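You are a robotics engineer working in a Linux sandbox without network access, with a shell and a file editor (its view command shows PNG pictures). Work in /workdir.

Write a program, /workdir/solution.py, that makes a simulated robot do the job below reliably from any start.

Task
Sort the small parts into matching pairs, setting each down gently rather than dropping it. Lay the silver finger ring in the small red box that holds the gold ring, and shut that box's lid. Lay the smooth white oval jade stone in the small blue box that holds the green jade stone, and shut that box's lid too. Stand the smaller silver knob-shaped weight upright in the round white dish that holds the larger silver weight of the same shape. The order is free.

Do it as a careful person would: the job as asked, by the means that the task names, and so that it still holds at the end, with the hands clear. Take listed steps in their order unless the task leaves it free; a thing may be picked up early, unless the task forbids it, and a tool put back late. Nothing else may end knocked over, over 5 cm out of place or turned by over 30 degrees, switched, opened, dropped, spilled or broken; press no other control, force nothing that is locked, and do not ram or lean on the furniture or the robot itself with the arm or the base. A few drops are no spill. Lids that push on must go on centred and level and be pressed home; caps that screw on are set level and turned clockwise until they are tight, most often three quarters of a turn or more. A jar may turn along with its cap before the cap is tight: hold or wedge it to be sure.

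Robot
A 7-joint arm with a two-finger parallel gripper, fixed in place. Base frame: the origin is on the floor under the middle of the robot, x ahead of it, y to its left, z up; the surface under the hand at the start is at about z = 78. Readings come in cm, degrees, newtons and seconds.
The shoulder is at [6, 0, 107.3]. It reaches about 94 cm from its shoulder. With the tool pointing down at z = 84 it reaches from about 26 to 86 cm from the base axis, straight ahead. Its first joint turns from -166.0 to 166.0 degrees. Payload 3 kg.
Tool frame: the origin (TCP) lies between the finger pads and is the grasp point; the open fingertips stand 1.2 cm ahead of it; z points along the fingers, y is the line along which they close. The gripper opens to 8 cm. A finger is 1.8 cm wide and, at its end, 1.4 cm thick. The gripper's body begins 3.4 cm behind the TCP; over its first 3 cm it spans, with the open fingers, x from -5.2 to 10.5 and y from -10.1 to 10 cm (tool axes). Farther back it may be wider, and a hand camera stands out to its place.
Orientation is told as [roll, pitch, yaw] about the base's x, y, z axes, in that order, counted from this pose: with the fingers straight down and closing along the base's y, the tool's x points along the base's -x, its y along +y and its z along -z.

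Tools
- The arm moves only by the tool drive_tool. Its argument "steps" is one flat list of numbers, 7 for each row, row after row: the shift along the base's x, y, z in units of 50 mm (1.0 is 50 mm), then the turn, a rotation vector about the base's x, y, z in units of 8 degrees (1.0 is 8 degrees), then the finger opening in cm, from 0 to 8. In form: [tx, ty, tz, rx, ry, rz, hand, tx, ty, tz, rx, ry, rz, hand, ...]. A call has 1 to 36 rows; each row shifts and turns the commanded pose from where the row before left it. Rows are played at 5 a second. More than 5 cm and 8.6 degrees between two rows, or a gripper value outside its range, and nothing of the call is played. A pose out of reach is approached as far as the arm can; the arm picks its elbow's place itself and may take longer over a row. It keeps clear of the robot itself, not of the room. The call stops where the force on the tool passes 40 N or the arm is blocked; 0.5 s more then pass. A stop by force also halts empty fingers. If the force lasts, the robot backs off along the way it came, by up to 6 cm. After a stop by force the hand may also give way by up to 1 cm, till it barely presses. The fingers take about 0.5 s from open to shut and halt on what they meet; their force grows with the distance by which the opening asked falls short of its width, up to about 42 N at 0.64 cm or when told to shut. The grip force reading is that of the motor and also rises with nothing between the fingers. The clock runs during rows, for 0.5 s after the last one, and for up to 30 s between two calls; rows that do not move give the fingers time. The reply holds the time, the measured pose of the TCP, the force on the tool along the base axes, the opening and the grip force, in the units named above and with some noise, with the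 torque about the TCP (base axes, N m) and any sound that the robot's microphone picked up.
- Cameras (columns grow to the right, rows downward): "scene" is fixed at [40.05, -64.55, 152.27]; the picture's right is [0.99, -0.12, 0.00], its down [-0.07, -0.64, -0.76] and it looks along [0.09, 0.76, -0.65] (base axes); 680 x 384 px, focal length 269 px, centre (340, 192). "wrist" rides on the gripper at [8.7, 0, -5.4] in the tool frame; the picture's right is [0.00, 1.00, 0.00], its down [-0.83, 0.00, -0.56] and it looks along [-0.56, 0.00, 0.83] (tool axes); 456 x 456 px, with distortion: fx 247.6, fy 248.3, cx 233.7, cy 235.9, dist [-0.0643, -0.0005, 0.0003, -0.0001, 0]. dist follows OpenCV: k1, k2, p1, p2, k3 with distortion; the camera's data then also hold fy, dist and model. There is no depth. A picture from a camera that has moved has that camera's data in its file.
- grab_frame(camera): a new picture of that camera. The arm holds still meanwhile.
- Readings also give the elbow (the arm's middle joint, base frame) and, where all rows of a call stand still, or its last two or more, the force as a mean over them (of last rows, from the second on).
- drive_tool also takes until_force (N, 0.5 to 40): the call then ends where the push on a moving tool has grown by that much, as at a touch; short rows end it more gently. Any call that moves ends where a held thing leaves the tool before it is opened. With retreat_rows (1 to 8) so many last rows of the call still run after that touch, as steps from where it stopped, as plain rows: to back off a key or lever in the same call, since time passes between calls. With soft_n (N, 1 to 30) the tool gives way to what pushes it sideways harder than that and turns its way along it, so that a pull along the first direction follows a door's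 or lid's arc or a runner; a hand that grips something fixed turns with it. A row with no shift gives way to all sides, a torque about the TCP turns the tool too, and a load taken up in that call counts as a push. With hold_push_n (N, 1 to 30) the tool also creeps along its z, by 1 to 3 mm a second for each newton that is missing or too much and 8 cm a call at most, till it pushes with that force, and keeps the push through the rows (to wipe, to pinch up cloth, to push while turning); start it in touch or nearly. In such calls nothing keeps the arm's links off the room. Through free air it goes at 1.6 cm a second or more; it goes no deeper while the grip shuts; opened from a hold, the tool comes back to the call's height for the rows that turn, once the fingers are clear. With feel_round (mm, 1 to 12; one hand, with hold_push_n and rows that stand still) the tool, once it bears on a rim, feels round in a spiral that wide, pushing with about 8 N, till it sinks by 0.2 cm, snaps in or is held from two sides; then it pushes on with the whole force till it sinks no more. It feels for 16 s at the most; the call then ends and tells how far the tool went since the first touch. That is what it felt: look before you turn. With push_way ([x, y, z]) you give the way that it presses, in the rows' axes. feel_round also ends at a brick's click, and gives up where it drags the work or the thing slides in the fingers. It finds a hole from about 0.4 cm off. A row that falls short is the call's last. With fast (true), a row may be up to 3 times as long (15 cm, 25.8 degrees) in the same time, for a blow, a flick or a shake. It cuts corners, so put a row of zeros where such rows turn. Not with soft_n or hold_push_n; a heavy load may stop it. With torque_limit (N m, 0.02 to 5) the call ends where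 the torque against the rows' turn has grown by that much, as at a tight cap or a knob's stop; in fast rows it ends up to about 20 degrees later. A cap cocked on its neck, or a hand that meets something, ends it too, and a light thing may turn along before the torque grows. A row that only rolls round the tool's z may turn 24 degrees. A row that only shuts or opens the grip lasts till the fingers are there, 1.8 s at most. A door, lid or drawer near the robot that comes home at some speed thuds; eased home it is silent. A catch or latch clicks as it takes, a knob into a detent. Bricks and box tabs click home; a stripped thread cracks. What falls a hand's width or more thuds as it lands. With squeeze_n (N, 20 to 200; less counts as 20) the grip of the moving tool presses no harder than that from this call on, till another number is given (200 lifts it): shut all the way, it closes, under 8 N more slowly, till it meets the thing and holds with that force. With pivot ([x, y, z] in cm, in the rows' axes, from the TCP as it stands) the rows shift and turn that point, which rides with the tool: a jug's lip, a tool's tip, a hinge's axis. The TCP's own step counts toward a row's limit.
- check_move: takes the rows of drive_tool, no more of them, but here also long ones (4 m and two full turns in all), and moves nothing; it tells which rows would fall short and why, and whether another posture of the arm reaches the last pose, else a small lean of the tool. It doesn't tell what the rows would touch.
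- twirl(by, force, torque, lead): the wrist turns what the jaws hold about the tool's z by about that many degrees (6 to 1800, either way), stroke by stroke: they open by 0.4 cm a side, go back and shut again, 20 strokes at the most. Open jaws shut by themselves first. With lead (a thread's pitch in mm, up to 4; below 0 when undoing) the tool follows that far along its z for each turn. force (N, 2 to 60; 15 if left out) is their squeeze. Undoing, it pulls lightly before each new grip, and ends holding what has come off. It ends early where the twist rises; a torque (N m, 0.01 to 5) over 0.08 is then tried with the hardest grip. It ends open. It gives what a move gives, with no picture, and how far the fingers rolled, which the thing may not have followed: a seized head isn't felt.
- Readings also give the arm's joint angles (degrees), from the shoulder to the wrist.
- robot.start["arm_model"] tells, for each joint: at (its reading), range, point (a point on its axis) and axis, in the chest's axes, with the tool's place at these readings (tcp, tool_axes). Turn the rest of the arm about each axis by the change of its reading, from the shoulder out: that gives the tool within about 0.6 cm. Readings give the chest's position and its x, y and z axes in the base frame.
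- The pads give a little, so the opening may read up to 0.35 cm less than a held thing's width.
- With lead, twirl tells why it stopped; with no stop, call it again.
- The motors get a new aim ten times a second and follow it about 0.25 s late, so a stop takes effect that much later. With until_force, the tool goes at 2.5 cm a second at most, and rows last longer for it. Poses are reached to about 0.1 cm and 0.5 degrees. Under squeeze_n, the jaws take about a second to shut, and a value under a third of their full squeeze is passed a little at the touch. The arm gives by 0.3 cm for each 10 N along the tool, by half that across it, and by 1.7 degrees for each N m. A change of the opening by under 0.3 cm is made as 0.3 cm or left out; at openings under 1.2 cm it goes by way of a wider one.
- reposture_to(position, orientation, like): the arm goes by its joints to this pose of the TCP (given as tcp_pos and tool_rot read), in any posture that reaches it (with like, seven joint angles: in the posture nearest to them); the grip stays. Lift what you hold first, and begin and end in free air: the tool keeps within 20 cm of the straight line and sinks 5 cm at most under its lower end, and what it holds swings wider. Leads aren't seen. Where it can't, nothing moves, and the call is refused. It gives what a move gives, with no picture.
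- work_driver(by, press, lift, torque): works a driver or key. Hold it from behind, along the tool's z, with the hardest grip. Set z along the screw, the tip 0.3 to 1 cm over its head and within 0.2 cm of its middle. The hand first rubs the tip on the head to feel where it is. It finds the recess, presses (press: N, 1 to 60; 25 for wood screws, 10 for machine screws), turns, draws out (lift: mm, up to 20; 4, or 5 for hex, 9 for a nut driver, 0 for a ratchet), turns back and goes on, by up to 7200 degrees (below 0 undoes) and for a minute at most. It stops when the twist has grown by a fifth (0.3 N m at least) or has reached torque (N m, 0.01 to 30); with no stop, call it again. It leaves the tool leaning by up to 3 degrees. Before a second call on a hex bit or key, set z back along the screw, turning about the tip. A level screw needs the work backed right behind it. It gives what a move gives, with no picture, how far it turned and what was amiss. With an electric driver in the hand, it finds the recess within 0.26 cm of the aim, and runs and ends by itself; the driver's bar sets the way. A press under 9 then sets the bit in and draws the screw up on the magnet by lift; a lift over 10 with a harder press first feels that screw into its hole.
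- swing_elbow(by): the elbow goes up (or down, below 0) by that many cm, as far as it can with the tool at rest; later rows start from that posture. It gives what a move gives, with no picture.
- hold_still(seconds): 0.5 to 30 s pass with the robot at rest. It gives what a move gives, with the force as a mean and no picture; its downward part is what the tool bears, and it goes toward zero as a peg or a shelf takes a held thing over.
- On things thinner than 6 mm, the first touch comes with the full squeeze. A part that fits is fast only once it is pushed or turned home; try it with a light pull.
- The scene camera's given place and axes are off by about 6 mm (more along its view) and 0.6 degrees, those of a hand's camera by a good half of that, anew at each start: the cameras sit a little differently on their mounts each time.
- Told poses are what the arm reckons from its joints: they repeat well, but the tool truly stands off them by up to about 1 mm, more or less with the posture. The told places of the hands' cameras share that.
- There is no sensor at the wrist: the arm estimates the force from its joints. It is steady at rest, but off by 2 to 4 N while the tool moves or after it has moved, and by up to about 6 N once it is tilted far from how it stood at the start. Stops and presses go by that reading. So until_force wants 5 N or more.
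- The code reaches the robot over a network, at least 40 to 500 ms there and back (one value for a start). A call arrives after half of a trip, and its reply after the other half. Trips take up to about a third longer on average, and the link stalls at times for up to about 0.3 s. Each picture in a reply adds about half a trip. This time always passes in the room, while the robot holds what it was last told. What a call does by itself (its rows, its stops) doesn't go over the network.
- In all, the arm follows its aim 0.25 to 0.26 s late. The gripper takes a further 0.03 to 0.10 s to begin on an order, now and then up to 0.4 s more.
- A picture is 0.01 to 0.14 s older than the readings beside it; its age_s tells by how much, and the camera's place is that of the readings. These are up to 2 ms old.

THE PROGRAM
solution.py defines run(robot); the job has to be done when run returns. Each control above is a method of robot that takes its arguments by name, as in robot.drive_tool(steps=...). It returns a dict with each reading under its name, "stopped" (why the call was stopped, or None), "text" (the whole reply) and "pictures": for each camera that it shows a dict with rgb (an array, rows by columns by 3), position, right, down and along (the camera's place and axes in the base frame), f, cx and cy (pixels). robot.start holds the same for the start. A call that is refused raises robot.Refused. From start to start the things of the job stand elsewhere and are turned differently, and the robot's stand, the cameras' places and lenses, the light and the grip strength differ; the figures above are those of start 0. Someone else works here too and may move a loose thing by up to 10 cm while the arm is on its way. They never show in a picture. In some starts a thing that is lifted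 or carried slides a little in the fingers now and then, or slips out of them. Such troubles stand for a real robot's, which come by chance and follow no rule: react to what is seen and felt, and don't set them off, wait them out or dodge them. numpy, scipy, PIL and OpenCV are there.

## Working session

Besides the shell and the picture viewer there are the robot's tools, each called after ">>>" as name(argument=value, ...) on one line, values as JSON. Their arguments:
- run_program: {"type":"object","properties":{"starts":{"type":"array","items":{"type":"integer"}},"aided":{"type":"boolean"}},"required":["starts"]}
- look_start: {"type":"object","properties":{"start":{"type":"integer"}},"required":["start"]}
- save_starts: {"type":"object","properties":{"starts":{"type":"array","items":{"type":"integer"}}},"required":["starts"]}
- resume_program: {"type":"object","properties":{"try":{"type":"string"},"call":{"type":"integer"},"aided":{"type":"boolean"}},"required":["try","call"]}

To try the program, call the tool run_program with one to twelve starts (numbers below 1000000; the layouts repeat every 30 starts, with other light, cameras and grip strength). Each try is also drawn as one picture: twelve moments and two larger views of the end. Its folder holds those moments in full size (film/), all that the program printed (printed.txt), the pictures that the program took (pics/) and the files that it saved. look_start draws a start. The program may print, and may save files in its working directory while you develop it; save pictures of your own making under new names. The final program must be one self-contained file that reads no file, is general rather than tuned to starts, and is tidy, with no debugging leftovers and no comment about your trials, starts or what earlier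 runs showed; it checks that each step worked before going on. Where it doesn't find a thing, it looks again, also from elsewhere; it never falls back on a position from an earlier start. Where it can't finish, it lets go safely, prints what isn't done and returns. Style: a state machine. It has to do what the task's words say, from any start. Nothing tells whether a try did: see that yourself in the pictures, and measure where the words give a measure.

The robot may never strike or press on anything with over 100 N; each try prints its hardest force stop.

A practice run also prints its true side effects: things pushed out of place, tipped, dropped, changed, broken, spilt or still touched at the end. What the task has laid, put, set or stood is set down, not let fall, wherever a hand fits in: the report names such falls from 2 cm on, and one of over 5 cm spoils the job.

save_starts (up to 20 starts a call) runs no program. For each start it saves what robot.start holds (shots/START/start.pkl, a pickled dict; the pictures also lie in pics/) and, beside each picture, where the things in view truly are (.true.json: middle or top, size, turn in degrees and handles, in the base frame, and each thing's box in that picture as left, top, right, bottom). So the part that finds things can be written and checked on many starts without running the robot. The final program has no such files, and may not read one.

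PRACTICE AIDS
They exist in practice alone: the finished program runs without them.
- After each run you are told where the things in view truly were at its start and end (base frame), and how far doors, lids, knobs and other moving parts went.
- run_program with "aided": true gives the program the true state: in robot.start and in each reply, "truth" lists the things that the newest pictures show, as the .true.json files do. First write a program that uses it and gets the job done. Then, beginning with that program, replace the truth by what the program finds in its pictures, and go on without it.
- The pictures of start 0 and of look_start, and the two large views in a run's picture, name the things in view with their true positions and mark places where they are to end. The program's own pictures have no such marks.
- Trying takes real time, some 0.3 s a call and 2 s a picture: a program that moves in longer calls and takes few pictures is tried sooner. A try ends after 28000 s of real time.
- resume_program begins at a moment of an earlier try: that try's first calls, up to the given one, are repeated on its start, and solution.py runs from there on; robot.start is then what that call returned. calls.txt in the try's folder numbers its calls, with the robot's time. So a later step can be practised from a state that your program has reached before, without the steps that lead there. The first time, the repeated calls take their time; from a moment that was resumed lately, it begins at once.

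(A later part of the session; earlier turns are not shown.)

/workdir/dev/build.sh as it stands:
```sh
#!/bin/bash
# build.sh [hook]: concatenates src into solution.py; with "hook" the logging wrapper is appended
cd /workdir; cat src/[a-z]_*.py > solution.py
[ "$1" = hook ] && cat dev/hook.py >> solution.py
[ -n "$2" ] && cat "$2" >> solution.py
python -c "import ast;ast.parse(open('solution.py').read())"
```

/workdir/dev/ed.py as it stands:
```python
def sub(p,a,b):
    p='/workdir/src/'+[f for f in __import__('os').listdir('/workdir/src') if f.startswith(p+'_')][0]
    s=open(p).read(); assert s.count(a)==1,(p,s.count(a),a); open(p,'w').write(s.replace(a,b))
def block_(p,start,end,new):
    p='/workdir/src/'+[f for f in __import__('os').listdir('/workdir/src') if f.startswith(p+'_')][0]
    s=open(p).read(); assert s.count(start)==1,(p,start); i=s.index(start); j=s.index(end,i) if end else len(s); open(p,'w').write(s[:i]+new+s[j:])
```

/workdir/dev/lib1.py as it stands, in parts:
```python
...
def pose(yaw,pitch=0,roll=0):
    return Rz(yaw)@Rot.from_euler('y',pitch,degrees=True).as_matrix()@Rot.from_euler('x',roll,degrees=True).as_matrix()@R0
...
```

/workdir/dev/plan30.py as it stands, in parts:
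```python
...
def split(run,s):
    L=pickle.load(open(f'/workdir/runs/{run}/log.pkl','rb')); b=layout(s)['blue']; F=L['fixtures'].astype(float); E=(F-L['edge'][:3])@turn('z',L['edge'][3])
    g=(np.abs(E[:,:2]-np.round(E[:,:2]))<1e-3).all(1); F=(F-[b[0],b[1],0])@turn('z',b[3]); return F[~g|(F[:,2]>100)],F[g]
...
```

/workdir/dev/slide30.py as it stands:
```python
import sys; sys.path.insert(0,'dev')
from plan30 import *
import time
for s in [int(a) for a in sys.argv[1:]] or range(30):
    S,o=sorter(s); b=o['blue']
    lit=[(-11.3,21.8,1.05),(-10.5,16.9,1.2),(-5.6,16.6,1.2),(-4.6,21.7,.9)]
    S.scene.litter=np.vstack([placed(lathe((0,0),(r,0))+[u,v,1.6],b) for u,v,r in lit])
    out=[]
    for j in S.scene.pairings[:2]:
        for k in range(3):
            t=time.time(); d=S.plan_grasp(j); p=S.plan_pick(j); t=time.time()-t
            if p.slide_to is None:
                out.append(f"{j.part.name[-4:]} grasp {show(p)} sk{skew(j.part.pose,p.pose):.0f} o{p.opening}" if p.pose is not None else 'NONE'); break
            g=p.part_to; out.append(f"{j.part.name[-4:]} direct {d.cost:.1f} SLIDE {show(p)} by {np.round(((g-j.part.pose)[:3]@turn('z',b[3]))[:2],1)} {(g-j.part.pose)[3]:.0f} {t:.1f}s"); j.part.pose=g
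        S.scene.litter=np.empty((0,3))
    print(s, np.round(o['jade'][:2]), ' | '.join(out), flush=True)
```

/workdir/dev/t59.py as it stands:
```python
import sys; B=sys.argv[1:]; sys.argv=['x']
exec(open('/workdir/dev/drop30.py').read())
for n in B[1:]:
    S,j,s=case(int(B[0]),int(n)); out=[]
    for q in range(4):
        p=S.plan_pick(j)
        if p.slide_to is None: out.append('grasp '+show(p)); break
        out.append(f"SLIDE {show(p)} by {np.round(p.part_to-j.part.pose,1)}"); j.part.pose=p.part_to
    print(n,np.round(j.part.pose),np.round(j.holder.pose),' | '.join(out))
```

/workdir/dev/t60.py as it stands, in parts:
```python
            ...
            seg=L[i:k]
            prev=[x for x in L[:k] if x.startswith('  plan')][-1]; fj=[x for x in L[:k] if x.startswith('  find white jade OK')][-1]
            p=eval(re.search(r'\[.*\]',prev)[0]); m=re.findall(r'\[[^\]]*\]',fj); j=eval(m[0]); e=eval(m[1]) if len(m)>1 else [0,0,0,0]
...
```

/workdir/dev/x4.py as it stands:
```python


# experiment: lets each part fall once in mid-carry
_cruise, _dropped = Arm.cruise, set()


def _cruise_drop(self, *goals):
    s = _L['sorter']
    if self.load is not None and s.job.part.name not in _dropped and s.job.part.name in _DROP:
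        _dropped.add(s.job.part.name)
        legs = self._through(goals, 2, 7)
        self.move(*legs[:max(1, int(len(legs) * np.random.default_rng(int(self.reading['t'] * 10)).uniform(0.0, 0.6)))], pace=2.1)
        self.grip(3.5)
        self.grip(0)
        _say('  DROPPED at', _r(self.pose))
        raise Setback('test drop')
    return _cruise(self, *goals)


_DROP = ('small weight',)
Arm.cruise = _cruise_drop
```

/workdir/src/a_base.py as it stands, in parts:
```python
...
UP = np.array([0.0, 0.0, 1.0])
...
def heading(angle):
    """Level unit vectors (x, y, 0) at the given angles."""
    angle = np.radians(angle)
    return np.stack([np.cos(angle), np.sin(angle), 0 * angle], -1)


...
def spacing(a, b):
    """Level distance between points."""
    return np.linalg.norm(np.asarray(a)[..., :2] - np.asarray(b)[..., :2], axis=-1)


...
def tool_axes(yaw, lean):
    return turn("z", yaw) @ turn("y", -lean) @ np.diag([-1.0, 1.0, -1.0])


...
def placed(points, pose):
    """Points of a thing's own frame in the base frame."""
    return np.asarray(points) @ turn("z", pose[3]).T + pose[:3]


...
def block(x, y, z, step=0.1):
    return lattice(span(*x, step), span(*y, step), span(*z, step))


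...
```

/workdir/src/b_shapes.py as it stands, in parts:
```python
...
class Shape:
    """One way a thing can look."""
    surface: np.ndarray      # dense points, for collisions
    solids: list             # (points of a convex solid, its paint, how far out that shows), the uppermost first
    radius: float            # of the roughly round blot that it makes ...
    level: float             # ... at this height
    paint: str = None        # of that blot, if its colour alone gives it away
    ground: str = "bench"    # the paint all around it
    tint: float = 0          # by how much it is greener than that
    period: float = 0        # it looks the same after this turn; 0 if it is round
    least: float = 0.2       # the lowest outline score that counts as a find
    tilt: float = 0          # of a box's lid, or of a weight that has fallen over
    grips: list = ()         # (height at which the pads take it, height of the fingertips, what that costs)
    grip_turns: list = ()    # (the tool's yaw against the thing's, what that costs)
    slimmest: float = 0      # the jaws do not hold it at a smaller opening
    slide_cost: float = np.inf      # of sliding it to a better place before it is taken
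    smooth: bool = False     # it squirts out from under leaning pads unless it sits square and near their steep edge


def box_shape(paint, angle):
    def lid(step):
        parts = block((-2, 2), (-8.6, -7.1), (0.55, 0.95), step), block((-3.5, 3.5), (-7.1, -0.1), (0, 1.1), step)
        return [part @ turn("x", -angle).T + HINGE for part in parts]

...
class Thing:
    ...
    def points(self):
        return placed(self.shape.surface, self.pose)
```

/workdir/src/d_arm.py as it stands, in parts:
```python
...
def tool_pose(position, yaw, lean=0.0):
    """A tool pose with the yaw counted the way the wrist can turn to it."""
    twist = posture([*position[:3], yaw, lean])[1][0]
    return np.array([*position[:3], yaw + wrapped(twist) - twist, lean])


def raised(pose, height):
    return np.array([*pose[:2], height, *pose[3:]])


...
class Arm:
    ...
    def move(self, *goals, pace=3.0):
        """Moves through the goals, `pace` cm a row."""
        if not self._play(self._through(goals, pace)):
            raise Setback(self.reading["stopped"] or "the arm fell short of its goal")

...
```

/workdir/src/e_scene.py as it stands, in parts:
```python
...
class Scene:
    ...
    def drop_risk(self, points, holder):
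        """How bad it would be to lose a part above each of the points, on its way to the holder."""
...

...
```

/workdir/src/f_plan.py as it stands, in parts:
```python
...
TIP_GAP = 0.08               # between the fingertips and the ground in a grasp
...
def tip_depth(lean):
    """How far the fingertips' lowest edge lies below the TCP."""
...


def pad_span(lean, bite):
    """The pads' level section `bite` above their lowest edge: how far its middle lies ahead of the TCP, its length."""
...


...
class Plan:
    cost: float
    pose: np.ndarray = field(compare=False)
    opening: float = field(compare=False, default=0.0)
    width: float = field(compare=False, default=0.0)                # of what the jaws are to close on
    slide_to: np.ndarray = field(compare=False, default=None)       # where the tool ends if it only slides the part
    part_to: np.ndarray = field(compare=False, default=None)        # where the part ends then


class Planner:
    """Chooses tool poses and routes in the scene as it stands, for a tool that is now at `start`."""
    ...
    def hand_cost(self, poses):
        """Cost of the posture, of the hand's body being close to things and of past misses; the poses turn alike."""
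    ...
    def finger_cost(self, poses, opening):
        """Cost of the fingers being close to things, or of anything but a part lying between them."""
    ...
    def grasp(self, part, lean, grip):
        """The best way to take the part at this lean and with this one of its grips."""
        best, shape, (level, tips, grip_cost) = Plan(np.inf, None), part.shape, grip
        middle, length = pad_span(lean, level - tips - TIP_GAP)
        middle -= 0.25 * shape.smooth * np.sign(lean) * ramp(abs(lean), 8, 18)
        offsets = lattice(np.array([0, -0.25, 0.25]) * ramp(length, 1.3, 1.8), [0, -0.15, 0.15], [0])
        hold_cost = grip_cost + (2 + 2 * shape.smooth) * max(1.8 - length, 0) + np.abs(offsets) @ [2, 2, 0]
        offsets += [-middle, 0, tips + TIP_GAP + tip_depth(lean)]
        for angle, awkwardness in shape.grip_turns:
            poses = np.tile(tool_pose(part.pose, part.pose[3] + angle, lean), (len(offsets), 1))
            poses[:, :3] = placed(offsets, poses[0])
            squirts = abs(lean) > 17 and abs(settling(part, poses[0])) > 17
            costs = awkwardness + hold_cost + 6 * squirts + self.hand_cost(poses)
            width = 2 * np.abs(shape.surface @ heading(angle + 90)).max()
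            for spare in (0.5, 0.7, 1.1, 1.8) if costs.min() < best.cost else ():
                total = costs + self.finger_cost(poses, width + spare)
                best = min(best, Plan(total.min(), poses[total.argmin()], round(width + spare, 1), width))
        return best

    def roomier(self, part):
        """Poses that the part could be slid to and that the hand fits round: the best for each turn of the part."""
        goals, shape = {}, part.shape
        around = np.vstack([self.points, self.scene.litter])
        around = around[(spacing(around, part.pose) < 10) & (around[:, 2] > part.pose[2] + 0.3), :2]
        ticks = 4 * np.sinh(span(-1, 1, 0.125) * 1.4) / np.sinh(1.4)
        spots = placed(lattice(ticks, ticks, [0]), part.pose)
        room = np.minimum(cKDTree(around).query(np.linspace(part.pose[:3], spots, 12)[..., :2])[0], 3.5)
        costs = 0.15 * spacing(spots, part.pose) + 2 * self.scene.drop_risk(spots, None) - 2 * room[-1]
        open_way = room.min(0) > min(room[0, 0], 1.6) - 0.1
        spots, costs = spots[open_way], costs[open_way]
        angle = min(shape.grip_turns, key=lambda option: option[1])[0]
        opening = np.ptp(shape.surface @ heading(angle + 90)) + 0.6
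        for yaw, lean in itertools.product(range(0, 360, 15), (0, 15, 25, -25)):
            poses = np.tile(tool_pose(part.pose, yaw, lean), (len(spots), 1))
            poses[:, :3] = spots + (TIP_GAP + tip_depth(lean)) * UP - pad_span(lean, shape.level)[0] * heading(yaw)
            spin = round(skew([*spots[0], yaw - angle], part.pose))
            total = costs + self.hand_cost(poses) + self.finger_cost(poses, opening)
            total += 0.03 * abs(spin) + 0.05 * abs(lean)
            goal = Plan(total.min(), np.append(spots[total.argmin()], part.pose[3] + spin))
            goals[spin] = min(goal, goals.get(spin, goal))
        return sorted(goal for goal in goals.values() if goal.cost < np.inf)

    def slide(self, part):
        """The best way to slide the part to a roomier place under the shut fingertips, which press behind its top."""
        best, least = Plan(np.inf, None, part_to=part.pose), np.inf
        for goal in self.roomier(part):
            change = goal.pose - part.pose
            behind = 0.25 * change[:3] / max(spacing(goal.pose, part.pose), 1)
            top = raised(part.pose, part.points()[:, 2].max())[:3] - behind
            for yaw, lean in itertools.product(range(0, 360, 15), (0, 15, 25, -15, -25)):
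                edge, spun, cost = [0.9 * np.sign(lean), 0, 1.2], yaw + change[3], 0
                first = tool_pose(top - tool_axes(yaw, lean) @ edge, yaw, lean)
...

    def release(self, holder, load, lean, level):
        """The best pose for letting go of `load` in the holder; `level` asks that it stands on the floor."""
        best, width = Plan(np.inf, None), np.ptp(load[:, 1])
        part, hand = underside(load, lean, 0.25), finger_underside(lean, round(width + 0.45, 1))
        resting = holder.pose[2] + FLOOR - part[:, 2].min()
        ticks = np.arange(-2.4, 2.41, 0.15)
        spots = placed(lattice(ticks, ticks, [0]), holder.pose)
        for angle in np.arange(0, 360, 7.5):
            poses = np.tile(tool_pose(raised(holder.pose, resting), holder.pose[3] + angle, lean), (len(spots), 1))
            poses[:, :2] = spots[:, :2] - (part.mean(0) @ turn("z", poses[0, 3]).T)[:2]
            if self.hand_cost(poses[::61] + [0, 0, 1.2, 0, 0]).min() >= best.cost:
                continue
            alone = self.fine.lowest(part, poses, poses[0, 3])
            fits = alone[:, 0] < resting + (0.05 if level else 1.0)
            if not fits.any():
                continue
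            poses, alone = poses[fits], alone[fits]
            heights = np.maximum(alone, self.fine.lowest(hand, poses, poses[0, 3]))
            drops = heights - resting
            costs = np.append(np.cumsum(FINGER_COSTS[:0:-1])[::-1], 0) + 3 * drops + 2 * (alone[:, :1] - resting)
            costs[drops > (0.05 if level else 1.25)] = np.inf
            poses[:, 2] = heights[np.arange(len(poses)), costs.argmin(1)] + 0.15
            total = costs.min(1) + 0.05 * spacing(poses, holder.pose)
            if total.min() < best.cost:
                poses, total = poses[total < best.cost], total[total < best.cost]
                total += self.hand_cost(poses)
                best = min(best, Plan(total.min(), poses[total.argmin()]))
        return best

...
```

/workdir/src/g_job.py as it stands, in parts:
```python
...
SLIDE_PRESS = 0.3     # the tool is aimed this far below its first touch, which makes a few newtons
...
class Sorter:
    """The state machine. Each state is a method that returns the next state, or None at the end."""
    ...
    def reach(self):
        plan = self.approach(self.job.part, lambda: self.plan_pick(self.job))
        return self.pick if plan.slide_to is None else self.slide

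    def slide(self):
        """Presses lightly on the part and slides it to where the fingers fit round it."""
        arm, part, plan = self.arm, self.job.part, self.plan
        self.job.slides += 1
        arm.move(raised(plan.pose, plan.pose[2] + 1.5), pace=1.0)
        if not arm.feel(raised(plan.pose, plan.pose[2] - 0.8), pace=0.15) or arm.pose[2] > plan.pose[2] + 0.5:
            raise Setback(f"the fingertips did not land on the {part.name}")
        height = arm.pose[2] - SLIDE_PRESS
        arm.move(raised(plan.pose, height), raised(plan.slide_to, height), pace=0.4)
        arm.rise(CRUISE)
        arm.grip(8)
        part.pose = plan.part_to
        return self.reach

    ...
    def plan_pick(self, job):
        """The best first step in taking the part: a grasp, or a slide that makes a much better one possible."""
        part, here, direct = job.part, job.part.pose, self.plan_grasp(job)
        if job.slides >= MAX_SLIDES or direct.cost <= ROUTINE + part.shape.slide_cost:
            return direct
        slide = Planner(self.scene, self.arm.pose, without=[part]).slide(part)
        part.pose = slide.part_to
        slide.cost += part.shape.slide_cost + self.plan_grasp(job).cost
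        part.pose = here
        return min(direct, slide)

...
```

```bash
cd /workdir && sed -n 121p runs/046_start2328/log.txt | cut -c100-400; grep -h "dyaw" runs/04*/printed.txt | cut -c1-170 | head -30; python - <<'E'
import re,glob
for f in sorted(glob.glob('runs/04[56]*/log.txt')):
    L=open(f).read().split('\n')
    for i,l in enumerate(L):
        if l.startswith('== slide'):
            tr=lambda x:[round(a-b,1) for a,b in zip(*map(eval,re.findall(r'\[[^\]]*\]',x)[:2]))]
            b=tr([x for x in L[:i] if x.startswith('  find white jade OK')][-1]); a=tr([x for x in L[i:] if x.startswith('  find white jade OK')][0])
            p0=[eval(y) for y in re.findall(r'\[[^\]]*\]',L[i+2])[:2]]; p1=[eval(y) for y in re.findall(r'\[[^\]]*\]',L[i+3])[:2]]
            print(f[5:-8],'lean',-p0[1][1],'tool',round(p1[0][0]-p0[0][0],1),round(p1[0][1]-p0[0][1],1),round(p1[1][2]-p0[1][2]),'jade',round(a[0]-b[0],1),round(a[1]-b[1],1),round((a[3]-b[3]+90)%180-90))
E
```

```text
7 14.8 stopped in row 15: the force on the tool passed its limit at 
yaw 90 lean 15 o 0 b 0.05 hit True tip 79.42 want [0.9, -3.8] rel -45 err [-0.9, 3.9] dyaw 0 tray [0.0, 0.0, 0.0, 0.0] [0.8, -1.7, 0.2] [2.0, -1.1, 0.1]
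yaw 120 lean 15 o 0 b 0.05 hit True tip 79.45 want [2.1, -1.9] rel -10 err [-2.1, 1.9] dyaw 0 tray [0.0, 0.0, 0.0, 0.0] [0.9, -1.1, 2.2] [1.5, -0.6, -0.7]
yaw 75 lean 15 o 0 b 0.05 hit True tip 79.40 want [-0.1, -4.4] rel -59 err [0.2, 4.6] dyaw 0 tray [0.0, 0.0, 0.0, 0.0] [1.2, -2.5, 0.8] [3.2, 0.1, -0.6]
yaw 90 lean 15 o 0 b 0.15 hit False tip 79.10 want [0.8, -4.1] rel -47 err [-0.6, 3.6] dyaw -1 tray [0.0, 0.0, 0.0, 0.0] [3.6, 1.0, 5.1] [1.0, -1.1, -0.3]
yaw 120 lean 15 o 0 b 0.15 hit True tip 79.47 want [1.8, -1.6] rel -9 err [0.0, 0.2] dyaw 0 tray [0.0, 0.0, 0.0, 0.0] [1.8, -0.6, 0.9] [1.7, -0.7, 2.2]
yaw 75 lean 15 o 0 b 0.15 hit True tip 79.45 want [-2.2, -2.7] rel 84 err [2.1, 2.6] dyaw 0 tray [0.0, 0.0, 0.0, 0.0] [3.6, -1.0, 1.3] [1.3, 0.2, -0.6]
yaw 90 lean 15 o 1.0 b 0.05 hit True tip 79.36 want [-1.1, -2.1] rel -85 err [-0.2, -0.1] dyaw 1 tray [0.0, 0.0, 0.0, 0.0] [0.6, -1.7, 1.4] [2.2, 0.5, 3.6]
yaw 120 lean 15 o 1.0 b 0.05 hit False tip 79.06 want [1.7, 0.5] rel 50 err [-0.1, -0.1] dyaw 0 tray [0.0, 0.0, 0.0, 0.0] [1.0, 0.7, 5.5] [-1.1, -1.6, 7.4]
yaw 75 lean 15 o 1.0 b 0.05 hit True tip 79.38 want [-2.1, -2.4] rel 83 err [1.8, 2.2] dyaw 0 tray [0.0, 0.0, 0.0, 0.0] [1.8, -1.6, 1.9] [0.8, -0.3, 0.6]
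yaw 90 lean 15 o 1.0 b 0.15 hit True tip 79.41 want [-0.8, -1.7] rel -81 err [0.1, 0.1] dyaw 0 tray [0.0, 0.0, 0.0, 0.0] [1.9, -1.2, 2.8] [2.3, 0.8, 2.6]
yaw 120 lean 15 o 1.0 b 0.15 hit True tip 79.33 want [1.6, 0.5] rel 52 err [-0.3, 0.0] dyaw 0 tray [0.0, 0.0, 0.0, 0.0] [2.2, -1.5, 1.0] [-0.1, 0.5, 3.2]
yaw 75 lean 15 o 1.0 b 0.15 hit True tip 79.38 want [-1.9, -2.5] rel 88 err [1.8, 2.5] dyaw 0 tray [0.0, 0.0, 0.0, 0.0] [2.6, -1.4, 2.4] [1.9, 0.5, -0.4]
yaw 110 l 15 o 0 b 0.3 p 0 True True tip 79.45 79.37 want [0.6, -4.3] rel -50 err [0.0, 0.2] dyaw -35 / -40 tray 0.0 -0.2 2.6
yaw 60 l 15 o 0 b 0.3 p 0 True True tip 79.44 79.39 want [-0.4, 3.6] rel -17 err [0.2, 0.0] dyaw 39 / 40 tray 0.0 0.6 5.4
yaw 75 l 15 o 0 b 0.3 p 0 True True tip 79.41 79.21 want [1.7, -3.3] rel -35 err [-0.2, 0.8] dyaw 1 / 0 tray 0.0 -0.5 3.1
yaw 90 l 20 o 0 b 0.3 p 0 True True tip 79.48 79.44 want [-1.7, 2.2] rel -25 err [0.1, 0.1] dyaw -1 / 0 tray 0.0 0.6 3.9
yaw 110 l 15 o 0.9 b 0.3 p 0 True True tip 79.39 79.21 want [0.3, -3.6] rel -57 err [0.0, 0.8] dyaw -17 / -40 tray 0.0 -0.1 2.8
yaw 60 l 15 o 0.9 b 0.3 p 0 True True tip 79.39 79.30 want [-0.4, 3.0] rel -37 err [0.0, 0.1] dyaw 30 / 40 tray 0.0 -1.3 4.6
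yaw 75 l 15 o 0.9 b 0.3 p 0 True True tip 79.37 79.03 want [1.9, -3.4] rel -46 err [-0.9, 2.4] dyaw 0 / 0 tray 0.0 -0.3 -2.4
yaw 90 l 20 o 0.9 b 0.3 p 0 True True tip 79.41 79.40 want [-1.0, 0.6] rel -16 err [0.0, -0.1] dyaw 0 / 0 tray 0.0 2.1 3.3
yaw 110 l 15 o 0 b 0.45 p 0 True True tip 79.43 79.01 want [0.4, -3.4] rel -68 err [-0.3, 3.1] dyaw -4 / -40 tray 0.0 2.1 -1.8
yaw 60 l 15 o 0 b 0.45 p 0 True True tip 79.44 79.40 want [-0.1, 0.7] rel -63 err [0.1, 0.1] dyaw 8 / 40 tray 0.0 1.6 5.3
yaw 75 l 15 o 0 b 0.45 p 0 True True tip 79.45 79.27 want [1.8, -3.4] rel -51 err [-0.1, 0.5] dyaw 0 / 0 tray 0.0 1.1 5.9
yaw 90 l 20 o 0 b 0.45 p 0 True True tip 79.45 79.42 want [-1.8, 2.5] rel -43 err [0.0, 0.1] dyaw 0 / 0 tray 0.0 2.5 5.9
yaw 110 l 15 o 0 b 0 p 6 True True tip 79.43 79.42 want [0.4, -3.6] rel -73 err [0.0, 0.4] dyaw -39 / -40 tray 0.0 0.6 6.7
yaw 60 l 15 o 0 b 0 p 6 True True tip 79.42 79.39 want [-0.4, 3.4] rel -33 err [0.2, 0.1] dyaw 32 / 40 tray 0.0 1.5 4.8
yaw 75 l 15 o 0 b 0 p 6 True True tip 79.42 79.30 want [1.7, -3.4] rel -45 err [-0.2, 0.7] dyaw 0 / 0 tray 0.0 1.0 8.0
yaw 90 l 20 o 0 b 0 p 6 True True tip 79.47 79.42 want [-1.7, 2.3] rel -36 err [-0.1, 0.2] dyaw 1 / 0 tray 0.0 0.3 3.7
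yaw 110 l 15 o 0.9 b 0 p 6 True False tip 79.39 78.79 want [0.5, -3.7] rel -65 err [0.1, 2.4] dyaw -7 / -40 tray 0.0 2.9 2.5
yaw 60 l 15 o 0.9 b 0 p 6 True True tip 79.38 79.33 want [-0.5, 1.4] rel -46 err [0.2, 0.2] dyaw 20 / 40 tray 0.0 0.4 3.9
045_start2010 lean -25.0 tool 1.0 -4.8 -45 jade -0.3 -3.9 -21
045_start2010 lean -15.0 tool 0.8 -0.6 -45 jade 1.0 0.0 -5
045_start2010 lean -14.9 tool 0.1 -1.0 -46 jade -0.4 -0.8 -6
045_start2010 lean -15.0 tool 0.6 0.1 -43 jade 0.2 0.0 -2
045_start2072 lean -0.1 tool 0.9 -1.9 -45 jade 0.7 -2.0 -44
045_start2103 lean -0.1 tool -1.7 -0.6 -45 jade -1.4 -0.5 -13
045_start2134 lean 15.5 tool 1.1 -4.3 -45 jade 0.6 -4.3 -45
045_start2165 lean -0.3 tool 1.0 -3.1 -45 jade 0.9 -3.0 -25
045_start2196 lean -0.0 tool 0.5 -1.4 -45 jade 0.3 -1.0 -4
046_start2165 lean -0.0 tool 0.6 -1.8 1 jade 0.7 -1.7 2
046_start2196 lean 0.2 tool 0.7 -1.2 -1 jade 0.7 -1.2 -1
046_start2328 lean -0.0 tool 0.5 -1.3 -61 jade 0.3 -1.0 -8
046_start2328 lean -0.0 tool 0.3 -0.4 -43 jade 0.2 -0.3 -2
046_start2328 lean -0.0 tool 0.0 -0.0 -41 jade 0.1 -0.1 -1
046_start2328 lean -0.2 tool -0.1 -0.1 -39 jade -0.1 0.0 -1
046_start2344 lean 24.9 tool 0.6 -4.8 -7 jade 0.7 -4.8 -7
046_start2361 lean -24.9 tool 1.1 -4.6 -14 jade 0.9 -4.6 -14
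046_start2392 lean -15.1 tool 0.3 -4.1 16 jade 0.5 -4.2 16
```

```bash
cd /workdir && sed -i "s/prev=\[x for x in L\[:k\] if x.startswith('  plan')\]\[-1\]/prev=[x for x in L[:k] if x.startswith('  plan') and '[' in x][-1]/" dev/t60.py && python dev/t60.py | sort -k3,3n | sed 's/_start/_/; s/  */ /g' | awk '{printf "%s%s", $0, (NR%2?"  | ":"\n")}' | sed 's/lean //g; s/skew /s/g; s/ahead /a/g; s/tip /t/g; s/ F [0-9.]* -> w [0-9.]*//g'
```

```text
028_90 -30 s10 a0.93 t0.12 w 1.71   | 026_62 -15 s22 a0.44 t0.17 w 1.76 
026_66 -15 s21 a0.57 t0.09 w 1.73   | 027_61 -15 s2 a-0.06 t1.09 w 2.15 
031_226 -15 s24 a0.44 t0.21 w 1.73   | 031_233 -15 s25 a0.44 t0.20 w 1.75 
031_239 -15 s20 a0.35 t0.28 w 1.75   | 037_1004 -15 s25 a0.46 t0.25 w 1.74 
046_2344 -15 s1 a0.54 t0.20 w 1.76   | 025_44 -10 s20 a0.51 t0.20 w 1.75 
026_65 -10 s-1 a0.13 t0.26 w 1.72   | 029_102 -10 s23 a0.51 t0.17 w 1.75 
029_114 -10 s27 a0.50 t0.23 w 1.73   | 030_122 -10 s1 a0.45 t0.26 w 1.75 
032_226 -10 s26 a0.29 t0.23 w 1.7   | 032_235 -10 s26 a0.43 t0.22 w 1.73 
032_263 -10 s26 a0.43 t0.11 w 1.75   | 045_2072 -10 s-2 a0.23 t0.15 w 1.74 
045_2196 -10 s16 a0.36 t0.14 w 1.74   | 046_2165 -10 s8 a0.18 t0.19 w 1.75 
046_2196 -10 s-0 a0.33 t0.19 w 1.74 SLIP  | 046_2328 -10 s8 a0.31 t0.29 w 1.75 
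025_41 0 s15 a0.27 t0.14 w 1.73   | 025_43 0 s25 a0.38 t0.09 w 1.75 
027_61 0 s30 a0.36 t0.03 w 1.74   | 029_103 0 s25 a0.38 t0.02 w 1.75 
029_108 0 s26 a0.57 t-0.08 w 1.73   | 030_123 0 s25 a0.43 t0.08 w 1.74 
031_228 0 s27 a0.33 t0.08 w 1.73   | 032_108 0 s22 a0.56 t-0.05 w 1.73 
032_245 0 s25 a0.29 t0.09 w 1.75   | 025_50 5 s26 a0.23 t0.16 w 1.76 
026_62 5 s36 a0.06 t0.11 w 1.74   | 026_65 5 s24 a0.20 t0.23 w 1.74 
027_62 5 s22 a0.30 t0.24 w 1.72   | 027_66 5 s28 a0.29 t0.19 w 1.73 
027_67 5 s29 a0.26 t0.25 w 1.74   | 028_101 5 s16 a0.26 t0.17 w 1.76 
029_109 5 s27 a0.31 t0.19 w 1.73   | 029_117 5 s21 a0.35 t0.25 w 1.73 
030_127 5 s25 a0.36 t0.11 w 1.76   | 031_219 5 s15 a0.31 t0.20 w 1.74 
031_219 5 s19 a0.39 t0.27 w 1.71 SLIP  | 031_220 5 s26 a0.04 t0.16 w 1.73 
031_236 5 s25 a0.23 t0.19 w 1.74   | 037_1062 5 s26 a0.34 t0.26 w 1.72 
037_1100 5 s22 a0.37 t-0.00 w 1.75   | 037_247 5 s25 a0.16 t0.14 w 1.76 
045_2103 5 s-1 a0.16 t0.22 w 1.74   | 045_2134 5 s6 a0.31 t0.18 w 1.73 
045_2165 5 s1 a0.10 t0.23 w 1.74   | 046_2196 5 s-4 a0.32 t0.19 w 1.76 
026_61 10 s5 a-0.03 t0.21 w 1.75   | 026_61 10 s24 a0.27 t0.29 w 1.68 
026_66 10 s35 a-0.27 t0.10 w 1.75   | 027_67 10 s-4 a-0.23 t0.49 w 1.71 
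029_118 10 s25 a0.19 t0.23 w 1.71   | 030_122 10 s26 a0.33 t0.35 w 1.67 SLIP
031_235 10 s27 a0.15 t0.37 w 1.66   | 045_2010 10 s16 a-0.36 t0.21 w 1.76 
046_2361 10 s7 a-0.07 t0.29 w 1.73   | 046_2392 10 s-10 a0.16 t0.39 w 1.73 
025_34 15 s7 a-0.13 t0.37 w 1.68   | 027_66 15 s0 a-0.14 t0.23 w 1.75 
028_51 15 s24 a0.04 t0.43 w 1.64   | 028_94 15 s29 a0.08 t0.38 w 1.6 
028_98 15 s30 a-0.15 t0.41 w 1.65   | 029_112 15 s25 a0.01 t0.35 w 1.61 
030_135 15 s26 a-0.03 t0.40 w 1.65   | 037_367 15 s26 a-0.06 t0.30 w 1.68 
037_994 15 s31 a0.01 t0.35 w 1.63   | 028_96 25 s8 a-0.59 t0.23 w 1.76 
```

```bash
cd /workdir && python - <<'E'
exec(open('dev/ed.py').read())
block_('f','    def roomier(','    def release','''    def roomier(self, part):
        """The pose to which the part had best be slid: one that the hand fits round, with nothing on the way."""
        best, shape = Plan(np.inf, part.pose), part.shape
        around = np.vstack([self.points, self.scene.litter])
        around = around[(spacing(around, part.pose) < 10) & (around[:, 2] > part.pose[2] + 0.3), :2]
        spots = placed(block((-4, 4), (-4, 4), (0, 0), 0.5), part.pose)
        room = np.minimum(cKDTree(around).query(np.linspace(part.pose[:3], spots, 12)[..., :2])[0], 3.5)
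        costs = 0.15 * spacing(spots, part.pose) + 2 * self.scene.drop_risk(spots, None) - 2 * room[-1]
        costs[room.min(0) < min(room[0, 0], 1.6) - 0.1] = np.inf
        for lean, (angle, awkwardness) in itertools.product((0, 15, -15, 25, -25), shape.grip_turns):
            total = costs + awkwardness + 0.05 * abs(lean)
            hopeful, yaw = total < best.cost, part.pose[3] + angle
            if hopeful.any():
                poses = np.tile(tool_pose(part.pose, yaw, lean), (hopeful.sum(), 1))
                seat = (TIP_GAP + tip_depth(lean)) * UP - pad_span(lean, shape.level)[0] * heading(yaw)
                poses[:, :3] = spots[hopeful] + seat
                total = total[hopeful] + self.hand_cost(poses) + self.finger_cost(poses, shape.width(angle) + 0.7)
                best = min(best, Plan(total.min(), np.append(spots[hopeful][total.argmin()], part.pose[3])))
        return best.pose

    def slide(self, part):
        """The best way to slide the part to a roomier place under the shut fingertips, which press behind its top."""
        shift = (self.roomier(part) - part.pose)[:3]
        top = raised(part.pose, part.points()[:, 2].max())[:3] - 0.25 * shift / max(np.linalg.norm(shift), 1)
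        best = Plan(np.inf, None, shift=shift)
        for yaw, lean in itertools.product(range(0, 360, 15), (0, 15, 25, -15, -25)):
            first = tool_pose(top - tool_axes(yaw, lean) @ [0.9 * np.sign(lean), 0, 1.2], yaw, lean)
            way = first + np.linspace(0, [*shift, 0, 0], 5) + [0, 0, 0.15, 0, 0]
            best = min(best, Plan((self.hand_cost(way) + self.finger_cost(way, 0)).max(), first, shift=shift))
        return best

''')
sub('f','''    slide_to: np.ndarray = field(compare=False, default=None)       # where the tool ends if it only slides the part
    part_to: np.ndarray = field(compare=False, default=None)        # where the part ends then
''','''    shift: np.ndarray = field(compare=False, default=None)      # of the part, if the tool is only to slide it
''')
sub('f','default=0.0)                # of what','default=0.0)            # of what')
sub('f','''            width = 2 * np.abs(shape.surface @ heading(angle + 90)).max()
''','''            width = shape.width(angle)
''')
sub('b','''and near their steep edge

''','''and near their steep edge

    def width(self, angle):
        """The opening at which jaws meet it that are centred on it and turned by this angle against it."""
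        return 2 * np.abs(self.surface @ heading(angle + 90)).max()

''')
sub('g','plan.slide_to is None','plan.shift is None')
sub('g','''        height = arm.pose[2] - SLIDE_PRESS
        arm.move(raised(plan.pose, height), raised(plan.slide_to, height), pace=0.4)
''','''        pressed = raised(plan.pose, arm.pose[2] - SLIDE_PRESS)
        arm.move(pressed, pressed + [*plan.shift, 0, 0], pace=0.4)
''')
sub('g','''        part.pose = plan.part_to
''','''        part.pose[:3] += plan.shift
''')
sub('g','part.pose = slide.part_to','part.pose = here + [*slide.shift, 0]')
E
sed -i 's/p.slide_to is None/p.shift is None/; s/p.part_to/(j.part.pose+[*p.shift,0])/g' dev/slide30.py dev/box30.py dev/t59.py
sed -i 's/for j in S.scene.pairings\[:2\]:/for j in S.scene.pairings[:1]:/' dev/slide30.py
(python dev/slide30.py $(seq 0 14) > dev/p_a.txt 2>&1 &  python dev/slide30.py $(seq 15 29) > dev/p_b.txt 2>&1; wait); cat dev/p_a.txt dev/p_b.txt | sed 's/  */ /g; s/jade //g' | cut -c1-200;python dev/t59.py 2 5 13 35 39
```

```text
0 [30. 81.] direct 30.2 SLIDE 12.6 tw 137 L-25 r70.5 by [ 0.7 -4.6] 0 16.8s | grasp 9.4 tw 77 L 15 r70.5 sk10 o3.1
1 [20. 76.] direct 12.9 SLIDE 8.7 tw 11 L 0 r69.3 by [ 0.7 -1.6] 0 6.1s | grasp 7.7 tw 74 L 10 r66.4 sk5 o3.7
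2 [25. 71.] direct 12.1 SLIDE 10.1 tw 30 L 0 r65.6 by [ 0.7 -1.6] 0 7.2s | grasp 9.0 tw 92 L 15 r63.1 sk0 o3.7
3 [ 76. -25.] direct 12.1 SLIDE 8.8 tw 20 L 0 r66.4 by [ 0.7 -1.6] 0 5.5s | grasp 7.8 tw 90 L 10 r64.5 sk0 o3.7
4 [25. 81.] direct 18.3 SLIDE 11.5 tw -65 L 25 r70.6 by [ 0.7 -4.6] 0 4.3s | grasp 8.8 tw -100 L-15 r69.3 sk5 o3.7
5 [25. 76.] direct 11.5 SLIDE 8.7 tw 14 L 0 r70.4 by [ 0.7 -1.6] 0 5.2s | grasp 7.7 tw 77 L 10 r67.7 sk5 o3.7
6 [30. 71.] direct 11.7 SLIDE 9.4 tw 34 L 0 r67.0 by [ 0.7 -1.6] 0 6.6s | grasp 8.4 tw 88 L 10 r65.1 sk0 o3.7
7 [25. 76.] direct 18.2 SLIDE 9.6 tw 134 L 0 r70.4 by [ 1.5 -3.3] 0 4.6s | grasp 8.2 tw 89 L 10 r67.0 sk-5 o3.7
8 [25. 81.] direct 16.6 SLIDE 11.0 tw 131 L-25 r69.4 by [ 0.3 -4.3] 0 5.0s | grasp 8.3 tw 75 L 10 r69.8 sk5 o3.7
9 [30. 76.] direct 11.3 SLIDE 9.4 tw 23 L 15 r67.8 by [ 0.7 -1.6] 0 4.7s | grasp 7.7 tw 80 L 10 r69.3 sk5 o3.7
10 [25. 76.] direct 11.5 SLIDE 8.8 tw 14 L 0 r70.4 by [ 0.7 -1.6] 0 4.7s | grasp 7.7 tw 77 L 10 r67.7 sk5 o3.7
11 [25. 76.] direct 18.2 SLIDE 10.4 tw -16 L 0 r70.4 by [ 0.7 -1.6] 0 4.9s | grasp 8.8 tw 68 L-15 r70.2 sk-5 o3.7
12 [68. 40.] direct 11.7 SLIDE 8.7 tw 13 L 0 r65.5 by [ 0.7 -1.6] 0 6.5s | grasp 7.7 tw 78 L 10 r62.7 sk5 o3.7
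13 [25. 76.] direct 13.3 SLIDE 9.8 tw 59 L 0 r70.4 by [ 0.3 -1.4] 0 6.9s | grasp 8.6 tw 77 L 10 r67.8 sk5 o3.7
14 [ 71. -20.] direct 11.5 SLIDE 8.8 tw 17 L 0 r60.1 by [ 0.7 -1.6] 0 7.0s | grasp 7.8 tw 86 L 10 r57.8 sk5 o3.7
15 [20. 81.] direct 13.7 SLIDE 9.7 tw 13 L 15 r70.1 by [ 0.5 -3.9] 0 15.5s | grasp 8.0 tw 82 L 10 r69.5 sk-5 o3.7
16 [65. 36.] direct 11.6 SLIDE 8.7 tw 13 L 0 r60.7 by [ 0.7 -1.6] 0 8.8s | grasp 7.7 tw 82 L 10 r58.1 sk5 o3.7
17 [20. 76.] direct 12.9 SLIDE 8.9 tw 11 L 0 r69.3 by [ 0.7 -1.6] 0 5.1s | grasp 7.9 tw 79 L 10 r66.7 sk0 o3.7
18 [25. 76.] direct 28.0 SLIDE 17.2 tw 164 L 0 r70.3 by [ 2.2 -3.1] 0 3.7s | grasp 14.1 tw 115 L 15 r69.5 sk-30 o4.1
19 [25. 76.] direct 12.9 SLIDE 8.7 tw 14 L 0 r70.4 by [ 0.7 -1.6] 0 4.9s | grasp 7.7 tw 77 L 10 r67.7 sk5 o3.7
20 [72. 43.] direct 12.9 SLIDE 8.8 tw 12 L 0 r70.4 by [ 0.7 -1.6] 0 5.4s | grasp 7.7 tw 75 L 10 r67.6 sk5 o3.7
21 [30. 81.] direct 30.2 SLIDE 12.3 tw 158 L-25 r69.8 by [ 0.7 -4.6] 0 4.8s | grasp 9.6 tw 73 L 10 r71.0 sk10 o3.1
22 [20. 81.] direct 14.2 SLIDE 10.6 tw 155 L-15 r70.3 by [ 1.6 -4. ] 0 4.7s | grasp 8.4 tw 78 L 10 r69.4 sk0 o3.7
23 [30. 71.] direct 11.5 SLIDE 8.7 tw 19 L 0 r67.0 by [ 0.7 -1.6] 0 5.9s | grasp 7.7 tw 84 L 10 r64.8 sk5 o3.7
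24 [68. 32.] direct 11.6 SLIDE 8.7 tw 17 L 0 r61.9 by [ 0.7 -1.6] 0 7.1s | grasp 7.7 tw 85 L 10 r59.6 sk5 o3.7
25 [20. 71.] direct 11.4 SLIDE 8.7 tw 11 L 0 r64.4 by [ 0.7 -1.6] 0 6.6s | grasp 7.7 tw 77 L 10 r61.6 sk5 o3.7
26 [25. 76.] direct 11.1 SLIDE 8.5 tw 14 L 0 r70.4 by [ 0.7 -1.6] 0 5.8s | grasp 7.4 tw 73 L 0 r68.9 sk0 o3.7
27 [30. 76.] direct 12.6 SLIDE 9.6 tw 3 L 15 r67.6 by [ 0.7 -1.6] 0 4.7s | grasp 7.8 tw 85 L 10 r69.6 sk0 o3.7
28 [30. 76.] direct 12.8 SLIDE 9.4 tw 23 L 15 r67.8 by [ 0.7 -1.6] 0 6.9s | grasp 7.7 tw 80 L 10 r69.3 sk5 o3.7
29 [20. 71.] direct 11.7 SLIDE 10.1 tw 116 L 0 r64.4 by [ 1.9 -3.6] 0 5.4s | grasp 8.8 tw -80 L-15 r61.0 sk-10 o3.1
5 [ 67.  51.  78. 143.] [60. 54. 78.  0.] SLIDE  80.8 tw  145 L-15 r70.7 by [ 0.8 -5.6  0.   0. ] | grasp  38.9 tw  106 L  5 r71.4
13 [ 74.  52.  78. 158.] [60. 54. 78.  0.] SLIDE  87.7 tw  187 L-25 r70.9 by [ 2.3 -3.6  0.   0. ] | grasp  41.6 tw  157 L-25 r70.3
35 [  65.   58.   78. -161.] [60. 54. 78.  0.] grasp None
39 [ 60.  63.  78. 113.] [65. 54. 78.  0.] SLIDE  88.0 tw  176 L-25 r70.6 by [-4.1 -0.6  0.   0. ] | grasp  42.3 tw  109 L-20 r71.0
```

```bash
cd /workdir && cat > dev/x8.py <<'E'


# experiment: every ring is slid once; the weight is dropped once and slid once
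_pp = Sorter.plan_pick


def _plan_pick(self, job):
    if job.slides == 0 and job.part.name != 'white jade' and job.part.shape.slide_cost < 100:
        slide = Planner(self.scene, self.arm.pose, without=[job.part]).slide(job.part)
        if slide.pose is not None:
            return slide
    return _pp(self, job)


Sorter.plan_pick = _plan_pick
E
cat dev/x4.py | tail -8; cat dev/x4.py dev/x8.py > dev/x9.py; dev/build.sh hook dev/x9.py
```

```text
        self.grip(0)
        _say('  DROPPED at', _r(self.pose))
        raise Setback('test drop')
    return _cruise(self, *goals)


_DROP = ('small weight',)
Arm.cruise = _cruise_drop
```

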